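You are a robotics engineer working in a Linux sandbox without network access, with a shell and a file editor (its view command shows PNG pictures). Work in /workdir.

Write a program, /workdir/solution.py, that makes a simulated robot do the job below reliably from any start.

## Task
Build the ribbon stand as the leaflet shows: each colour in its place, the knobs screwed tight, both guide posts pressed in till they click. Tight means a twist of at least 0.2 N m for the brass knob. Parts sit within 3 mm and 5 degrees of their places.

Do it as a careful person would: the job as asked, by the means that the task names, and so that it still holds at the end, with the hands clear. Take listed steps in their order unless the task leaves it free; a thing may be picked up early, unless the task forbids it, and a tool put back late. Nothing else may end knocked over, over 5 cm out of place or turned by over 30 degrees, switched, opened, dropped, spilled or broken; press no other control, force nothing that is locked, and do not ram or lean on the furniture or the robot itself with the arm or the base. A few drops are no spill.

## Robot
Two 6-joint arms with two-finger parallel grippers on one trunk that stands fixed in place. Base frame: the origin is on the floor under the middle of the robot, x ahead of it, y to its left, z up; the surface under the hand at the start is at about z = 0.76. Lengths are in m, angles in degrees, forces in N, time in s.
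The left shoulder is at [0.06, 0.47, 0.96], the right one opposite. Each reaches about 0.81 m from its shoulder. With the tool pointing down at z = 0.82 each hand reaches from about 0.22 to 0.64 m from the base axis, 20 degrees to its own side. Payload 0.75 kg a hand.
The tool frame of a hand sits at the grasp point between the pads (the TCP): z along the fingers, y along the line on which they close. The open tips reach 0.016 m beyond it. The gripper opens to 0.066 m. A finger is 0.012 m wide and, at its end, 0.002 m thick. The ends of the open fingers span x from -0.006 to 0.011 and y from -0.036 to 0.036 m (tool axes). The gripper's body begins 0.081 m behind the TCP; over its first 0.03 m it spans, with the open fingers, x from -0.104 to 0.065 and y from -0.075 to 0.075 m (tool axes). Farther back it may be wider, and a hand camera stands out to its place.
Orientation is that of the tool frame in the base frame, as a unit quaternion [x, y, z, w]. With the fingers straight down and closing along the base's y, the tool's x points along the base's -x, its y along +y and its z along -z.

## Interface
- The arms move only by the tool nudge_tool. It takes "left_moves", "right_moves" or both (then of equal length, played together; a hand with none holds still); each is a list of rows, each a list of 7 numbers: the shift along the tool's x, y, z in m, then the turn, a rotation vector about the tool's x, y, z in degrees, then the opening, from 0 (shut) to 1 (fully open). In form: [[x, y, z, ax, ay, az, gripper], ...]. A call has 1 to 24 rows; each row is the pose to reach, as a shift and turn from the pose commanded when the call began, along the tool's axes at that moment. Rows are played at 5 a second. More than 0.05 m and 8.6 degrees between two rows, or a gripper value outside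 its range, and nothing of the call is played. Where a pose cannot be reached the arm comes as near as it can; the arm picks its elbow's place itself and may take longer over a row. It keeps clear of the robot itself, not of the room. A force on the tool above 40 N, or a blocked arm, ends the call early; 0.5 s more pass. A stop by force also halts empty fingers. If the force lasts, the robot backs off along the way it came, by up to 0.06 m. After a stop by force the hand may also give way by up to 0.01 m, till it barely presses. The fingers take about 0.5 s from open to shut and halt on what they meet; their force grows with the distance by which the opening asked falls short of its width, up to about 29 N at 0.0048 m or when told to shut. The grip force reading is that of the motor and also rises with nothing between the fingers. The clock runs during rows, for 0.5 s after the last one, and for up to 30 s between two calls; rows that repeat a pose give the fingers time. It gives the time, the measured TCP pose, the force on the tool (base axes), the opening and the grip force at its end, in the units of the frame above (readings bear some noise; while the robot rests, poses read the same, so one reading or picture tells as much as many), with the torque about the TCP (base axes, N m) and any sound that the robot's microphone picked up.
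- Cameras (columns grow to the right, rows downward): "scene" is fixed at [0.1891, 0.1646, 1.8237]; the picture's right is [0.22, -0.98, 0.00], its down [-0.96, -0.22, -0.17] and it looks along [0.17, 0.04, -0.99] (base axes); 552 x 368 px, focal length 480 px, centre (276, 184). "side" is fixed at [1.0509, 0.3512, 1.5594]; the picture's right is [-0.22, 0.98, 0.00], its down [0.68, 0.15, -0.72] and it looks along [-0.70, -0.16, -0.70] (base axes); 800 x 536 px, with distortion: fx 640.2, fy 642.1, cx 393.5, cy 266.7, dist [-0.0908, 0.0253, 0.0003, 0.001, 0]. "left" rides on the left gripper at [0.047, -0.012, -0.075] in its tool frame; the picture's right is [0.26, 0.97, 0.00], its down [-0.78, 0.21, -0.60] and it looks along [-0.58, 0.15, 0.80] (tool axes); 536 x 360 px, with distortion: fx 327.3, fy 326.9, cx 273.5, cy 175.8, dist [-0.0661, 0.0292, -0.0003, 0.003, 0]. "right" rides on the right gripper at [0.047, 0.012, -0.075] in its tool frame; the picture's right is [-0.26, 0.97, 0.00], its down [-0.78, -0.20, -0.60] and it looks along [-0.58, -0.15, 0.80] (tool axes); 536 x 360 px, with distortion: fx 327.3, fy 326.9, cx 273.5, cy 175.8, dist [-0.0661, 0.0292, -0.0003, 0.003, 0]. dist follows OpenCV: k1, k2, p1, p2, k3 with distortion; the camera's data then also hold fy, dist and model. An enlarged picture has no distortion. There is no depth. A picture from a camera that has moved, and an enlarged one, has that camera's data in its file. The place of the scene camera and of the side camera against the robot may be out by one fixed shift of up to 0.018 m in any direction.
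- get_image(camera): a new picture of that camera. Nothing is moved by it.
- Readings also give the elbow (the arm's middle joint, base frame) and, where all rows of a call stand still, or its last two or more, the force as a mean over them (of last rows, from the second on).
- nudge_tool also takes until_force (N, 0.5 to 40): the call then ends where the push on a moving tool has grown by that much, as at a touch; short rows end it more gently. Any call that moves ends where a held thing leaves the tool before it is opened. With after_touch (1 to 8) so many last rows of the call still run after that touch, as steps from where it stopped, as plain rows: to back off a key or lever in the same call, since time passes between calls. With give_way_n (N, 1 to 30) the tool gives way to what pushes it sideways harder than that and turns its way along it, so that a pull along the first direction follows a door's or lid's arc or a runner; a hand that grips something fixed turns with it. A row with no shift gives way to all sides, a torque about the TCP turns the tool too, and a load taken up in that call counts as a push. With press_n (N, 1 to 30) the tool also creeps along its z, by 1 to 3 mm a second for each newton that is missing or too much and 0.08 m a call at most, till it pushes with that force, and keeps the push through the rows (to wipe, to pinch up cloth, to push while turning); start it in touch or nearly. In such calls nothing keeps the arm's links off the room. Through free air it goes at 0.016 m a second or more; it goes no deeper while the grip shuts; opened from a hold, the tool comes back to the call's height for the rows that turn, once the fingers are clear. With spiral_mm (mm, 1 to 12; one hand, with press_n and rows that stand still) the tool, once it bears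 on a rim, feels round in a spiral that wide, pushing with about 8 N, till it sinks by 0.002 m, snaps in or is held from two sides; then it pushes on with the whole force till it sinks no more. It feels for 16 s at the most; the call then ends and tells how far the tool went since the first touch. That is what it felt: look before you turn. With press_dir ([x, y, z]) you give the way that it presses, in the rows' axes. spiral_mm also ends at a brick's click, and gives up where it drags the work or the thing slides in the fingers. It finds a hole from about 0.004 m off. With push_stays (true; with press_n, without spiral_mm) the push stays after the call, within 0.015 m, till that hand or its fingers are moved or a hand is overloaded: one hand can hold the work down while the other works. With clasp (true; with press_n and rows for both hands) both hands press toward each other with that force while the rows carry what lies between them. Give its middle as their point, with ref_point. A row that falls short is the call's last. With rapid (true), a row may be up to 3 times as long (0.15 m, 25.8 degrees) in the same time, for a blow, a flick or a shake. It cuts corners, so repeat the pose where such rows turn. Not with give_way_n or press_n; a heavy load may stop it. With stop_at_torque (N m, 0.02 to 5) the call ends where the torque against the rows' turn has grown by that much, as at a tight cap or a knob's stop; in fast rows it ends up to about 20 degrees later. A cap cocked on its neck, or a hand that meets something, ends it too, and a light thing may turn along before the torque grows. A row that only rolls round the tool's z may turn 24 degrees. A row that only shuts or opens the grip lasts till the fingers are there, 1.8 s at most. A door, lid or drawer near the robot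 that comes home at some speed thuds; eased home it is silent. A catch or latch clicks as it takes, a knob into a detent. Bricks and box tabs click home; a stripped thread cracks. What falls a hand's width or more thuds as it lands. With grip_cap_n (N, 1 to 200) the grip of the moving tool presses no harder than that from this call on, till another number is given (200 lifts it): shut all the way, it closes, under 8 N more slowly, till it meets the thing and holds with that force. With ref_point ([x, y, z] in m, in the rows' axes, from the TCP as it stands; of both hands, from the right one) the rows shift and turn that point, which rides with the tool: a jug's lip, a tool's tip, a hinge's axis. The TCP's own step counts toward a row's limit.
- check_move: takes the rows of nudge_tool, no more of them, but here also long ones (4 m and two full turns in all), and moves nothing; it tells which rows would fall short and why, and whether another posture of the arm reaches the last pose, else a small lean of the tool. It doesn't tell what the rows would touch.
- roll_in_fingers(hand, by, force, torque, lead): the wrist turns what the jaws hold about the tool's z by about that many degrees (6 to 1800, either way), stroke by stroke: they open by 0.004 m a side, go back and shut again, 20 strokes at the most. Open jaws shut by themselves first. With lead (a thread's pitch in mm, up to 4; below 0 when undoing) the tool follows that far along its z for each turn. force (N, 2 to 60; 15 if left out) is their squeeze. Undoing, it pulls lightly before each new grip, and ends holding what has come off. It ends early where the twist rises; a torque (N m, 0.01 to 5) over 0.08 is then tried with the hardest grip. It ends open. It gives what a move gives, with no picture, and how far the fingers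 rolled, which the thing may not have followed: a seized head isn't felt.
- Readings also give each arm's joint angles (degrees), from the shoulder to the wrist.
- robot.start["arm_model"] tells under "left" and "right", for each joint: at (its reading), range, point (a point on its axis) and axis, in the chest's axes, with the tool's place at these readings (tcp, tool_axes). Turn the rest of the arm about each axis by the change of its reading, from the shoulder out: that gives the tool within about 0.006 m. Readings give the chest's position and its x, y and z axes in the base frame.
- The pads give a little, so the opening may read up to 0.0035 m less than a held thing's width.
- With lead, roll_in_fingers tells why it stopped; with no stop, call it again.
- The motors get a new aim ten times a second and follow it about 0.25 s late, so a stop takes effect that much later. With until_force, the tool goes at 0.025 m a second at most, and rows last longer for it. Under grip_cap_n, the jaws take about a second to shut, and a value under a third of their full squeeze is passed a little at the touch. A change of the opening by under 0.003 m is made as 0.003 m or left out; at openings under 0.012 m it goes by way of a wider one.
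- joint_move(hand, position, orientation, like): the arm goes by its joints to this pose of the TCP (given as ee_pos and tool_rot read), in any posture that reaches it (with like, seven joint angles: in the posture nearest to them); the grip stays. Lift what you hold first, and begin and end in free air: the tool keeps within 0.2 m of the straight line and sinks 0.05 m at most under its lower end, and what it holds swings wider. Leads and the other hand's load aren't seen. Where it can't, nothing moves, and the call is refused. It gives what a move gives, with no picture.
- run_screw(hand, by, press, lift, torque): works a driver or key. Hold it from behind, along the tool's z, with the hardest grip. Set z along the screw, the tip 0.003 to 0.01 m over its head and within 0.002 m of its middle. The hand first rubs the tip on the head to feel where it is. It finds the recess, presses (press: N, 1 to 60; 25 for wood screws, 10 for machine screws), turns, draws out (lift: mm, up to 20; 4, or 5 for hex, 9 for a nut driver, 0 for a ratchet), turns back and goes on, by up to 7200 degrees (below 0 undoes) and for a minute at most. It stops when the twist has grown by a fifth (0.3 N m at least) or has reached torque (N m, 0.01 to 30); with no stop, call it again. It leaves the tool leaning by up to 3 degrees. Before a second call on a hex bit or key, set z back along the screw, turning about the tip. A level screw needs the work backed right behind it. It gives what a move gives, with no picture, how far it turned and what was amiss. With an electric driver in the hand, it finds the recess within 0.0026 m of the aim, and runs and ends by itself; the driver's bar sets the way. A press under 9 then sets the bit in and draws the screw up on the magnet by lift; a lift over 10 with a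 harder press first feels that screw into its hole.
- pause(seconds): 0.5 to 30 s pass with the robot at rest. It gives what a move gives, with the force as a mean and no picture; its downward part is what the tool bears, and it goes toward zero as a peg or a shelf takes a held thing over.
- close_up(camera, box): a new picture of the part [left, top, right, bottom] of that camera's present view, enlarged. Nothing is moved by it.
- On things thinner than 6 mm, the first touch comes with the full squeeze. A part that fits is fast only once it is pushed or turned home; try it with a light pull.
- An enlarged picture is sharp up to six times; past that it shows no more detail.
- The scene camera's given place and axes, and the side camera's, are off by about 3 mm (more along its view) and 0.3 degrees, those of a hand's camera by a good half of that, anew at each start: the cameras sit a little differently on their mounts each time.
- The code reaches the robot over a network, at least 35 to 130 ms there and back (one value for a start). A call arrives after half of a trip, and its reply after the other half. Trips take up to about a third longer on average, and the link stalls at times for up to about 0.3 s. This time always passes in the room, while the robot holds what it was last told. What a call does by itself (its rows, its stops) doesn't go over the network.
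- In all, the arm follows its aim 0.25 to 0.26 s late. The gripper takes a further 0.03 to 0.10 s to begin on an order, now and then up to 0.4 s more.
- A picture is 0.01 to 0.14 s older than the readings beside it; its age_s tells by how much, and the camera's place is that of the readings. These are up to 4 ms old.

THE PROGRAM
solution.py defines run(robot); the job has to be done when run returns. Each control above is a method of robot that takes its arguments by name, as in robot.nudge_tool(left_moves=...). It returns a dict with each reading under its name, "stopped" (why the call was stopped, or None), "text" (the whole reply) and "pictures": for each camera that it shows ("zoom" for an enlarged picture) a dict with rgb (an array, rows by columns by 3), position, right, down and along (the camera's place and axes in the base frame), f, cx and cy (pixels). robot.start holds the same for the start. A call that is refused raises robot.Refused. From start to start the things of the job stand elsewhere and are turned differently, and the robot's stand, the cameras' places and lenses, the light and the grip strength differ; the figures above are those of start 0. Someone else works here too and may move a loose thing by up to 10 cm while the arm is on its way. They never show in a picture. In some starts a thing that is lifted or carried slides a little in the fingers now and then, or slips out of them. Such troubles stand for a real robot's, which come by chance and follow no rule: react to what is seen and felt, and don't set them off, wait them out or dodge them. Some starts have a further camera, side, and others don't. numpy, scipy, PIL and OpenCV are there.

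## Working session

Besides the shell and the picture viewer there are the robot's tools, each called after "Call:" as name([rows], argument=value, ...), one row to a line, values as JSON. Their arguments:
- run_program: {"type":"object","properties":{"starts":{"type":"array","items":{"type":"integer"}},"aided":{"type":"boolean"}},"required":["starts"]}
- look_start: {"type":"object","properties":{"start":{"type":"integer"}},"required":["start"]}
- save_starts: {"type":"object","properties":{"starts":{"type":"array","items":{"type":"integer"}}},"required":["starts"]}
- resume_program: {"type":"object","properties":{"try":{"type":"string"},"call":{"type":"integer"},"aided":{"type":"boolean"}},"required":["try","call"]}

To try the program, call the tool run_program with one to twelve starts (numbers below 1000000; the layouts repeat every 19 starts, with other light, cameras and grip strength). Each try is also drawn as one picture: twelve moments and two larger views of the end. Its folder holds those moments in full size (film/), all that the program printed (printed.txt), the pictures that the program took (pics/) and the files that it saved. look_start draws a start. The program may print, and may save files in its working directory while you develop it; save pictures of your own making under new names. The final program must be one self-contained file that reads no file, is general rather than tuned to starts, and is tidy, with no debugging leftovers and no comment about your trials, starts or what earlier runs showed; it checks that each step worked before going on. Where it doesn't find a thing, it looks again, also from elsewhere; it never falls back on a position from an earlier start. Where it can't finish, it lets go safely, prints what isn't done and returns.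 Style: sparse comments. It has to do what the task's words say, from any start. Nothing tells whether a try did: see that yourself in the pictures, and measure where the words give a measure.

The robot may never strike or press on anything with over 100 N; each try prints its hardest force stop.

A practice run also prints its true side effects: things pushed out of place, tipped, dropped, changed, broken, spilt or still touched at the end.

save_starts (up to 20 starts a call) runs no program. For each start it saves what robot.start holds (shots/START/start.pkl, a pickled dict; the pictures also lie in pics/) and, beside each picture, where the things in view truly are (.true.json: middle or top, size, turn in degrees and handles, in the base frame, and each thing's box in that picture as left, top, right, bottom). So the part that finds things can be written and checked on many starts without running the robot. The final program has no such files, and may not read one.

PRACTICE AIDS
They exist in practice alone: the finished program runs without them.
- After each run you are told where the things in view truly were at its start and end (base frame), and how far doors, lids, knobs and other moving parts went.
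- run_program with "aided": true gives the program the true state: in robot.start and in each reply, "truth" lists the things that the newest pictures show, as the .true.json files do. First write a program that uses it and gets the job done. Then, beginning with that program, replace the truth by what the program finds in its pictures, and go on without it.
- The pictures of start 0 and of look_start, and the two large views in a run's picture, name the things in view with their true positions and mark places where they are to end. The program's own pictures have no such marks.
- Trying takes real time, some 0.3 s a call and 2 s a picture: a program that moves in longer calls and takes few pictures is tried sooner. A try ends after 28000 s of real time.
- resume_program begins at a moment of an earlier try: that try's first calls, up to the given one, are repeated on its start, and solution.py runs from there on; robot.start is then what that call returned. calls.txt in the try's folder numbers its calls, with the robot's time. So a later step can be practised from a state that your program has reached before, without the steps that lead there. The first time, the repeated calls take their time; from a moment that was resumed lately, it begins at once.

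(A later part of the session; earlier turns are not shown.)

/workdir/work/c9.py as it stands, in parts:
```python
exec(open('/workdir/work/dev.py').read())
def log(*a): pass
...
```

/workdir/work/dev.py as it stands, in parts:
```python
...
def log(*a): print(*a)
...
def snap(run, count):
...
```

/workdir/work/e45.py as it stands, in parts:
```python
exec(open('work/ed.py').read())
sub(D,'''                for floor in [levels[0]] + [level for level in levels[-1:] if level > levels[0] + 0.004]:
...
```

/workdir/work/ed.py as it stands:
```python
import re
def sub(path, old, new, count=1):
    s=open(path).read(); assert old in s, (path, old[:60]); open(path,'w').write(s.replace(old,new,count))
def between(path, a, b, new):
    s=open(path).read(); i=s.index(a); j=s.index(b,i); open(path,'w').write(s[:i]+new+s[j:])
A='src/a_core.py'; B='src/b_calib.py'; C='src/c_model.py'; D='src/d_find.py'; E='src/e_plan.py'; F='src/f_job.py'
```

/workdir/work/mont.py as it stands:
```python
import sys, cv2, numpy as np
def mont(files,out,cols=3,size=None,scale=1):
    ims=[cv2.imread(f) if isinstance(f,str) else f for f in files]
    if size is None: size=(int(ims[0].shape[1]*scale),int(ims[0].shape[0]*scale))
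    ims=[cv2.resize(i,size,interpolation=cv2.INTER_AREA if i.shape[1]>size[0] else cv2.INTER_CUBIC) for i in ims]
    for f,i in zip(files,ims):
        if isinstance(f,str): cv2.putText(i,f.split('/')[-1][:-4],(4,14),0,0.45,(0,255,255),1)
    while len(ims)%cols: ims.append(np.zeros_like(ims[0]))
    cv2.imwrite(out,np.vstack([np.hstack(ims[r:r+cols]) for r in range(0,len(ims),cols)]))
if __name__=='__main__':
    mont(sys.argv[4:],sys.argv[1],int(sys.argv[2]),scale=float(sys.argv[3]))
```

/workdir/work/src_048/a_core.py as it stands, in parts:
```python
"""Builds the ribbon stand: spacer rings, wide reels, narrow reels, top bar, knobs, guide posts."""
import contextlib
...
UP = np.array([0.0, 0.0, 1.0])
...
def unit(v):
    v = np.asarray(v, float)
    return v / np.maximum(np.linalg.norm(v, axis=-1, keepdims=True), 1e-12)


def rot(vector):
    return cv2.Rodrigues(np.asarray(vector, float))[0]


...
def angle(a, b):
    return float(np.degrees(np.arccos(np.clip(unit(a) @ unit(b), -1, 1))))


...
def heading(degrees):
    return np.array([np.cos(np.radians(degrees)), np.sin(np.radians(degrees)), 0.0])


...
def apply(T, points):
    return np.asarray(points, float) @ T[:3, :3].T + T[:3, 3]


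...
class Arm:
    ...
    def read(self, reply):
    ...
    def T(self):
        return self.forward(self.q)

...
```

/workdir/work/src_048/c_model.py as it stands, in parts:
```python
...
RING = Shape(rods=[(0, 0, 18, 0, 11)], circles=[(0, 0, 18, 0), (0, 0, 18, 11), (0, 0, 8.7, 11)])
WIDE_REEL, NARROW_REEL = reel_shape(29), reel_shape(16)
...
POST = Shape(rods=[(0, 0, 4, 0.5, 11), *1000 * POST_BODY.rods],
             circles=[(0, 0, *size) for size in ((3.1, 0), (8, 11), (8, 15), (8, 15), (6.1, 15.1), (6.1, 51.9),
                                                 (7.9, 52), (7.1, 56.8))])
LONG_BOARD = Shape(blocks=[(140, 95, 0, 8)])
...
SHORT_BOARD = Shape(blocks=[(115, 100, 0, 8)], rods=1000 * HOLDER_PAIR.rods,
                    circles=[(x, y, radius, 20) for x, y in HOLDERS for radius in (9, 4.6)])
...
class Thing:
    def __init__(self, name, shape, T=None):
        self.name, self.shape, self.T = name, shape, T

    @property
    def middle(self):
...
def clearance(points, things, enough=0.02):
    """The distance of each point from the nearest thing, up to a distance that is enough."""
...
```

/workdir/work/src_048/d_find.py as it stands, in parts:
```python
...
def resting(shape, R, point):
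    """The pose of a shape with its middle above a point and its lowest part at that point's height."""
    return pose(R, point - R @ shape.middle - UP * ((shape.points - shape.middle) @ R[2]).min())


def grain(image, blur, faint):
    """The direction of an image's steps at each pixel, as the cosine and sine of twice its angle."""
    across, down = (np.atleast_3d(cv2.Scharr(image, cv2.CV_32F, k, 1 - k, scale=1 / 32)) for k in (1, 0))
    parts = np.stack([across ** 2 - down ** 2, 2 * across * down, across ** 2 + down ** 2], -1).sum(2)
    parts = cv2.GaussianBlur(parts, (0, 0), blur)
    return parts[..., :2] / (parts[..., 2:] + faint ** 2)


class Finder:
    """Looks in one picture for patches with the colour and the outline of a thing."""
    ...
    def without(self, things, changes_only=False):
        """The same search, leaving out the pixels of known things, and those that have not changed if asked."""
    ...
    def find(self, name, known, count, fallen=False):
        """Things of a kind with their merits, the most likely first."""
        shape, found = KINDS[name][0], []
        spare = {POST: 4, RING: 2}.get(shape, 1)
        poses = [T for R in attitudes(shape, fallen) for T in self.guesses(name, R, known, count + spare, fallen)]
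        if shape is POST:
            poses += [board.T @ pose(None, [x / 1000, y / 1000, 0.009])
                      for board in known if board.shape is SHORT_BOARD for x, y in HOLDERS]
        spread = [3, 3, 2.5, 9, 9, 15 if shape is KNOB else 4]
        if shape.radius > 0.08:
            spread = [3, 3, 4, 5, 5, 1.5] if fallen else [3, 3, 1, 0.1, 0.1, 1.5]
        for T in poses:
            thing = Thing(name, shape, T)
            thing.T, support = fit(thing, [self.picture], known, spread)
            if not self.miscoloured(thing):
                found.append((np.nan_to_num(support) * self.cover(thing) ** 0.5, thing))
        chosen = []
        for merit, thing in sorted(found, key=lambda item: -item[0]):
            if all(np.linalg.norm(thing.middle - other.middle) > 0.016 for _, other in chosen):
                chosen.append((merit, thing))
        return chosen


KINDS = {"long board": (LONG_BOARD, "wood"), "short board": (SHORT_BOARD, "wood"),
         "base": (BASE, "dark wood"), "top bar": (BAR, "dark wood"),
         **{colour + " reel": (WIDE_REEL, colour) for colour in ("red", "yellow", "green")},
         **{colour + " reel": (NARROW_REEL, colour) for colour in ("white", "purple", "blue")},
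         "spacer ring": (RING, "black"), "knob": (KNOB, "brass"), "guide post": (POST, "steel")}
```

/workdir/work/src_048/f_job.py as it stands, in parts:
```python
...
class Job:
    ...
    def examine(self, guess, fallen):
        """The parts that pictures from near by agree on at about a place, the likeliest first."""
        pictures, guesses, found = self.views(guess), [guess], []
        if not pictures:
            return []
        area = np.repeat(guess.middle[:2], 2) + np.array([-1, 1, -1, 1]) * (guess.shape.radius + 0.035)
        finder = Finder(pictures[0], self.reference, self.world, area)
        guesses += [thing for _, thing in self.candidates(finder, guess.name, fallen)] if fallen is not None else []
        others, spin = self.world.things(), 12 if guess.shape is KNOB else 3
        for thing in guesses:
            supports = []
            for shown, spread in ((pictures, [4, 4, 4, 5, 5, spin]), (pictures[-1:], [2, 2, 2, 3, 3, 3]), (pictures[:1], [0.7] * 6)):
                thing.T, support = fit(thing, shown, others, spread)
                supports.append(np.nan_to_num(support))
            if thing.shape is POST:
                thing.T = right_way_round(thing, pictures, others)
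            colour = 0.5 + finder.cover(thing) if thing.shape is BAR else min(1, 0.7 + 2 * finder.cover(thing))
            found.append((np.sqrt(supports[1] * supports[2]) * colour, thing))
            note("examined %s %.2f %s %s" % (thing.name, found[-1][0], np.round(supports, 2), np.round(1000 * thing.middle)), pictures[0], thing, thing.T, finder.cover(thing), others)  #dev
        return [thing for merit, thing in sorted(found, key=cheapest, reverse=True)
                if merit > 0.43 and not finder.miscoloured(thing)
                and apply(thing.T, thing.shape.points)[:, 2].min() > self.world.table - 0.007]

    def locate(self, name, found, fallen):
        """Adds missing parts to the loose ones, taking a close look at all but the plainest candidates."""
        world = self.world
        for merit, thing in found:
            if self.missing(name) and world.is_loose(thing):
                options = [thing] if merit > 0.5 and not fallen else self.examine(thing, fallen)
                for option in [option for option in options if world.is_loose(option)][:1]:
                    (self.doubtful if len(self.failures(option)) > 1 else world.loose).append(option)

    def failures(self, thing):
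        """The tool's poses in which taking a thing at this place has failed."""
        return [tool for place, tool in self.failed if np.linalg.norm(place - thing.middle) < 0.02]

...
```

```bash
cd /workdir; cat > /tmp/e.py <<'EOF'
exec(open('work/ed.py').read())
sub(D, '''def grain(image, blur, faint):''', '''def tipped(shape, T, boards, table):
    """The pose of a ring or reel at about this place, had it tipped off a board's edge; an empty list if far from one."""
    foot, radius = np.r_[apply(T, shape.middle)[:2], table], shape.high[0]
    ways = np.array([heading(way) for way in range(0, 360, 15)])
    over = clearance(foot + UP * 0.004 + radius * ways, boards) < 0
    if not 0 < over.mean() < 0.7:
        return []
    tilt = np.arctan(0.008 / radius / (1 + np.cos(np.pi * min(over.mean(), 0.5))))
    return [resting(shape, rot(tilt * unit(np.cross(ways[over].sum(0), UP))), foot)]


def grain(image, blur, faint):''')
sub(D, '''        if shape is POST:
            poses += [board.T''', '''        if shape in (RING, WIDE_REEL, NARROW_REEL):
            boards = [board for board in known if board.shape in (LONG_BOARD, SHORT_BOARD)]
            poses += [leaning for T in poses if T[2, 2] > 0.9 for leaning in tipped(shape, T, boards, self.table)]
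        if shape is POST:
            poses += [board.T''')
sub(C, '''        self.name, self.shape, self.T = name, shape, T
''', '''        self.name, self.shape, self.T = name, shape, T
        self.shaky = False
''')
sub(F, '''            found.append((np.sqrt(supports[1] * supports[2]) * colour, thing))
''', '''            thing.shaky = min(supports[1:]) < 0.36
            found.append((np.sqrt(supports[1] * supports[2]) * colour, thing))
''')
sub(F, '''sorted(found, key=cheapest, reverse=True)
                if merit > 0.43''', '''sorted(found, key=lambda item: item[1].shaky - item[0])
                if merit > 0.43''')
sub(F, '''(self.doubtful if len(self.failures(option)) > 1 else world.loose)''', '''(self.doubtful if option.shaky or len(self.failures(option)) > 1 else world.loose)''')
EOF
python /tmp/e.py
cat > /tmp/t.py <<'EOF'
exec(open('/workdir/work/dev.py').read())
import time
for run in sorted(glob.glob('runs/048_*')+glob.glob('runs/043_*')):
    run=run[5:]
    c=min(int(os.path.basename(f)[4:-4]) for f in glob.glob(f'runs/{run}/snap*.pkl'))
    j=snap(run,c); w=j.world; p=j.reference
    f=Finder(p,p,w).without(w.fixed[1:]).without([w.base])
    t=time.time(); out=[]
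    r=f.find('spacer ring',w.boards+[w.base],3)
    out.append(' '.join('%.2f/%.0f'%(m,angle(x.axis,UP)) for m,x in r[:4]))
    for n in KINDS:
        if 'reel' in n:
            r=f.find(n,w.boards+[w.base],1); out.append('%.2f/%.0f'%(r[0][0],angle(r[0][1].axis,UP)) if r else '-')
    old=[l for l in open(f'runs/{run}/log.txt') if 'found spacer' in l][0]
    import re
    print(run,' | '.join(out),' old rings',re.findall(r"\('([\d.]+)'",old)[:4],'%.1fs'%(time.time()-t))
EOF
OMP_NUM_THREADS=1 python /tmp/t.py
```

```text
043_start1976 0.70/0 0.64/0 0.63/1 0.16/13 | 0.65/0 | 0.64/0 | 0.64/0 | 0.54/1 | 0.71/0 | 0.71/1  old rings ['0.71', '0.68', '0.64', '0.13'] 2.7s
043_start1977 0.66/15 0.66/0 0.59/23 0.13/6 | 0.66/1 | 0.71/1 | 0.66/0 | 0.57/1 | 0.67/1 | 0.63/1  old rings ['0.68', '0.63', '0.61', '0.13'] 2.3s
043_start1978 0.66/1 0.65/1 0.64/0 0.19/6 | 0.60/0 | 0.53/14 | 0.64/0 | 0.45/7 | 0.67/13 | 0.68/10  old rings ['0.69', '0.68', '0.68', '0.20'] 2.5s
043_start1979 0.66/1 0.60/1 0.60/19 0.26/14 | 0.62/0 | 0.60/1 | 0.65/0 | 0.58/2 | 0.64/1 | 0.68/0  old rings ['0.67', '0.62', '0.59', '0.20'] 2.0s
043_start1981 0.77/19 0.67/0 0.65/1 0.23/15 | 0.66/0 | 0.69/15 | 0.70/0 | 0.60/1 | 0.71/1 | 0.74/1  old rings ['0.72', '0.68', '0.67', '0.24'] 2.2s
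043_start1982 0.62/17 0.62/0 0.61/1 0.21/10 | 0.56/0 | 0.63/1 | 0.57/1 | 0.47/2 | 0.65/1 | 0.62/15  old rings ['0.65', '0.64', '0.56', '0.19'] 2.7s
043_start1983 0.66/17 0.57/2 0.56/1 0.22/10 | 0.58/0 | 0.62/14 | 0.55/0 | 0.53/2 | 0.66/1 | 0.68/1  old rings ['0.67', '0.59', '0.58', '0.19'] 2.6s
043_start1985 0.67/1 0.64/1 0.63/0 0.18/5 | 0.55/9 | 0.63/16 | 0.66/1 | 0.57/2 | 0.65/15 | 0.70/1  old rings ['0.68', '0.65', '0.64', '0.18'] 2.0s
043_start1986 0.68/2 0.67/1 0.60/1 0.14/7 | 0.68/0 | 0.70/0 | 0.71/0 | 0.58/1 | 0.67/2 | 0.67/1  old rings ['0.70', '0.70', '0.63', '0.17'] 2.3s
043_start1987 0.77/1 0.64/0 0.62/18 0.17/10 | 0.63/0 | 0.68/0 | 0.60/10 | 0.54/12 | 0.66/14 | 0.70/1  old rings ['0.77', '0.66', '0.65', '0.14'] 2.3s
043_start1990 0.69/1 0.67/1 0.65/0 0.23/7 | 0.53/13 | 0.60/10 | 0.75/1 | 0.61/1 | 0.70/1 | 0.73/0  old rings ['0.71', '0.70', '0.69', '0.21'] 2.5s
043_start1993 0.65/24 0.64/1 0.61/3 0.18/3 | 0.64/0 | 0.65/1 | 0.61/1 | 0.51/14 | 0.68/2 | 0.69/1  old rings ['0.67', '0.63', '0.36', '0.19'] 2.2s
048_start1995 0.68/1 0.68/1 0.66/1 0.13/8 | 0.68/0 | 0.68/1 | 0.62/0 | 0.58/2 | 0.67/1 | 0.68/10  old rings ['0.70', '0.69', '0.68', '0.15'] 2.6s
048_start1996 0.63/21 0.59/23 0.58/2 0.13/13 | 0.62/1 | 0.60/10 | 0.59/1 | 0.57/2 | 0.64/2 | 0.55/2  old rings ['0.59', '0.52', '0.35', '0.10'] 1.8s
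048_start1997 0.67/1 0.65/1 0.61/1 0.20/17 | 0.57/0 | 0.54/14 | 0.61/0 | 0.58/9 | 0.66/14 | 0.65/10  old rings ['0.69', '0.68', '0.65', '0.17'] 2.4s
048_start1998 0.70/19 0.64/0 0.63/0 0.17/11 | 0.65/0 | 0.69/0 | 0.67/0 | 0.51/2 | 0.67/1 | 0.68/1  old rings ['0.67', '0.65', '0.65', '0.16'] 2.0s
048_start1999 0.67/1 0.65/1 0.64/1 0.24/20 | 0.61/2 | 0.67/2 | 0.67/1 | 0.53/2 | 0.70/10 | 0.68/11  old rings ['0.68', '0.68', '0.67', '0.19'] 2.1s
048_start2003 0.60/2 0.58/1 0.57/1 0.19/14 | 0.59/0 | 0.64/1 | 0.68/1 | 0.53/2 | 0.65/1 | 0.62/1  old rings ['0.62', '0.61', '0.60', '0.13'] 2.3s
048_start2007 0.77/20 0.66/19 0.65/1 0.18/9 | 0.61/0 | 0.70/0 | 0.75/1 | 0.58/14 | 0.72/1 | 0.74/1  old rings ['0.78', '0.68', '0.67', '0.18'] 1.7s
048_start2008 0.55/19 0.53/1 0.53/1 0.20/4 | 0.58/0 | 0.60/0 | 0.57/3 | 0.49/2 | 0.63/2 | 0.65/1  old rings ['0.57', '0.55', '0.53', '0.20'] 2.4s
048_start2010 0.63/1 0.62/1 0.58/22 0.19/18 | 0.61/1 | 0.56/2 | 0.57/9 | 0.50/13 | 0.63/19 | 0.62/0  old rings ['0.66', '0.65', '0.37', '0.16'] 2.4s
048_start2011 0.62/22 0.59/1 0.58/1 0.22/7 | 0.65/0 | 0.59/10 | 0.65/0 | 0.52/2 | 0.61/1 | 0.63/1  old rings ['0.62', '0.60', '0.42', '0.20'] 1.9s
048_start2012 0.69/1 0.66/1 0.65/23 0.21/10 | 0.71/0 | 0.71/0 | 0.69/0 | 0.59/15 | 0.71/1 | 0.69/1  old rings ['0.71', '0.68', '0.39', '0.18'] 1.9s
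048_start2013 0.67/1 0.66/0 0.64/1 0.20/3 | 0.66/0 | 0.72/0 | 0.67/0 | 0.54/16 | 0.70/1 | 0.69/1  old rings ['0.69', '0.68', '0.66', '0.20'] 1.7s
```

```bash
cd /workdir; ls; wc -l src/*.py; cat work/mk.sh; grep -n '#dev' src/*.py | head -60
```

```text
pics
runs
shots
solution.py
src
start0
work
   537 src/a_core.py
   131 src/b_calib.py
   216 src/c_model.py
   227 src/d_find.py
   168 src/e_plan.py
   850 src/f_job.py
  2129 total
cd /workdir; cat src/*.py work/devlog.py $1 > solution.py; python -m pyflakes solution.py 2>/dev/null | grep -v "imported but unused" | head
src/a_core.py:347:            played(self)  #dev
src/a_core.py:374:                learned(self, j, side, travel[j])  #dev
src/a_core.py:425:        log("    settled", attempt, 1000 * error, "above %.1f askew %.2f" % (-1000 * miss[2], askew))  #dev
src/a_core.py:439:        log("    sunk", attempt, "above %.1f beyond %.2f" % (1000 * above, beyond), self.force)  #dev
src/a_core.py:455:            log("    push", self.force, 1000 * apply(self.T, point), self.sounds)  #dev
src/b_calib.py:128:    log("calibration", count, round(error, 2), x)  #dev
src/c_model.py:215:    log("    peg %.1f %.1f" % (showing(post.T), showing(flipped)))  #dev
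src/f_job.py:108:        keep("survey", finder.picture)  #dev
src/f_job.py:120:            log("  found base", "%.2f" % found[0][0], 1000 * found[0][1].middle)  #dev
src/f_job.py:131:        log("  found", name, [("%.2f" % merit, np.round(1000 * thing.middle).tolist(), "%.2f" % thing.axis[2]) for merit, thing in found[:5]])  #dev
src/f_job.py:172:            note("examined %s %.2f %s %s" % (thing.name, found[-1][0], np.round(supports, 2), np.round(1000 * thing.middle)), pictures[0], thing, thing.T, finder.cover(thing), others)  #dev
src/f_job.py:225:        note("fit " + thing.name, picture, thing, T, support, others)  #dev
src/f_job.py:246:            log("    slid", support, better)  #dev
src/f_job.py:248:        note("held " + held.name, picture, held, T, support, [], arm)  #dev
src/f_job.py:258:            log("  seat", 1000 * miss, round(angle(part.axis, UP), 1))  #dev
src/f_job.py:315:            log("  no way in")  #dev
src/f_job.py:327:        log("  gripped", arm.width, arm.reply[arm.name + "_grip_force"], 1000 * apply(inverse(tool), arm.T[:3, 3]))  #dev
src/f_job.py:385:        log("  topple", arm.name, 1000 * push)  #dev
src/f_job.py:409:        log("  dislodge", arm.name, round(cost, 1), opening, 1000 * shift, tool[:3, 2])  #dev
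src/f_job.py:485:                log("  relay", arm.name, hold.pitch, round(best[0], 1), T[:3, 3] * 1000, T[:3, 2])  #dev
src/f_job.py:529:            note("offered post", picture, post, T, support, [])  #dev
src/f_job.py:538:        log("  gripped", left.width, 1000 * apply(inverse(take), left.T[:3, 3]))  #dev
src/f_job.py:574:            log("  plan", hold and hold.pitch, round(cost, 1))  #dev
src/f_job.py:582:                        log("  handover", ways[0][1].pitch, round(ways[0][0], 1))  #dev
src/f_job.py:629:            log("  entered %.1f" % (1000 * above), 1000 * apply(inverse(world.base.T @ seat.T), self.in_hand(arm)[0].T[:3, 3]))  #dev
src/f_job.py:646:            log("    lowered", 1000 * miss)  #dev
src/f_job.py:658:            log("    regrip", 1000 * (place - apply(arm.T, PADS)), "tilt %.1f" % angle(arm.T[:3, 2], -UP))  #dev
src/f_job.py:678:                    log("    tighten j6 %.1f lag %.2f twist %.2f w %.1f" % (arm.rolled, (arm.reading - arm.command)[5], arm.twist, 1000 * arm.width), arm.force)  #dev
src/f_job.py:682:        log("    stroke twist %.2f w %.1f" % (arm.twist, 1000 * arm.width), arm.force)  #dev
src/f_job.py:697:            log("    tips above bar %.1f" % (1000 * apply(inverse(self.world.base.T @ seat.T), apply(arm.T, TIPS))[2]))  #dev
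src/f_job.py:733:        log("STEP", seat.name, again)  #dev
src/f_job.py:734:        snapshot(self, "step", seat, again)  #dev
src/f_job.py:741:            snapshot(self, "fetched", seat, put)  #dev
src/f_job.py:799:        log("  draw near", 1000 * shift, cost(shift), cost(0 * shift))  #dev
src/f_job.py:826:                log("TROUBLE", trouble)  #dev
src/f_job.py:836:    robot = Counted(robot)  #dev
src/f_job.py:844:    except Exception:  #dev
src/f_job.py:845:        log(traceback.format_exc()); print("CRASH")  #dev
src/f_job.py:850:    finish()  #dev
```

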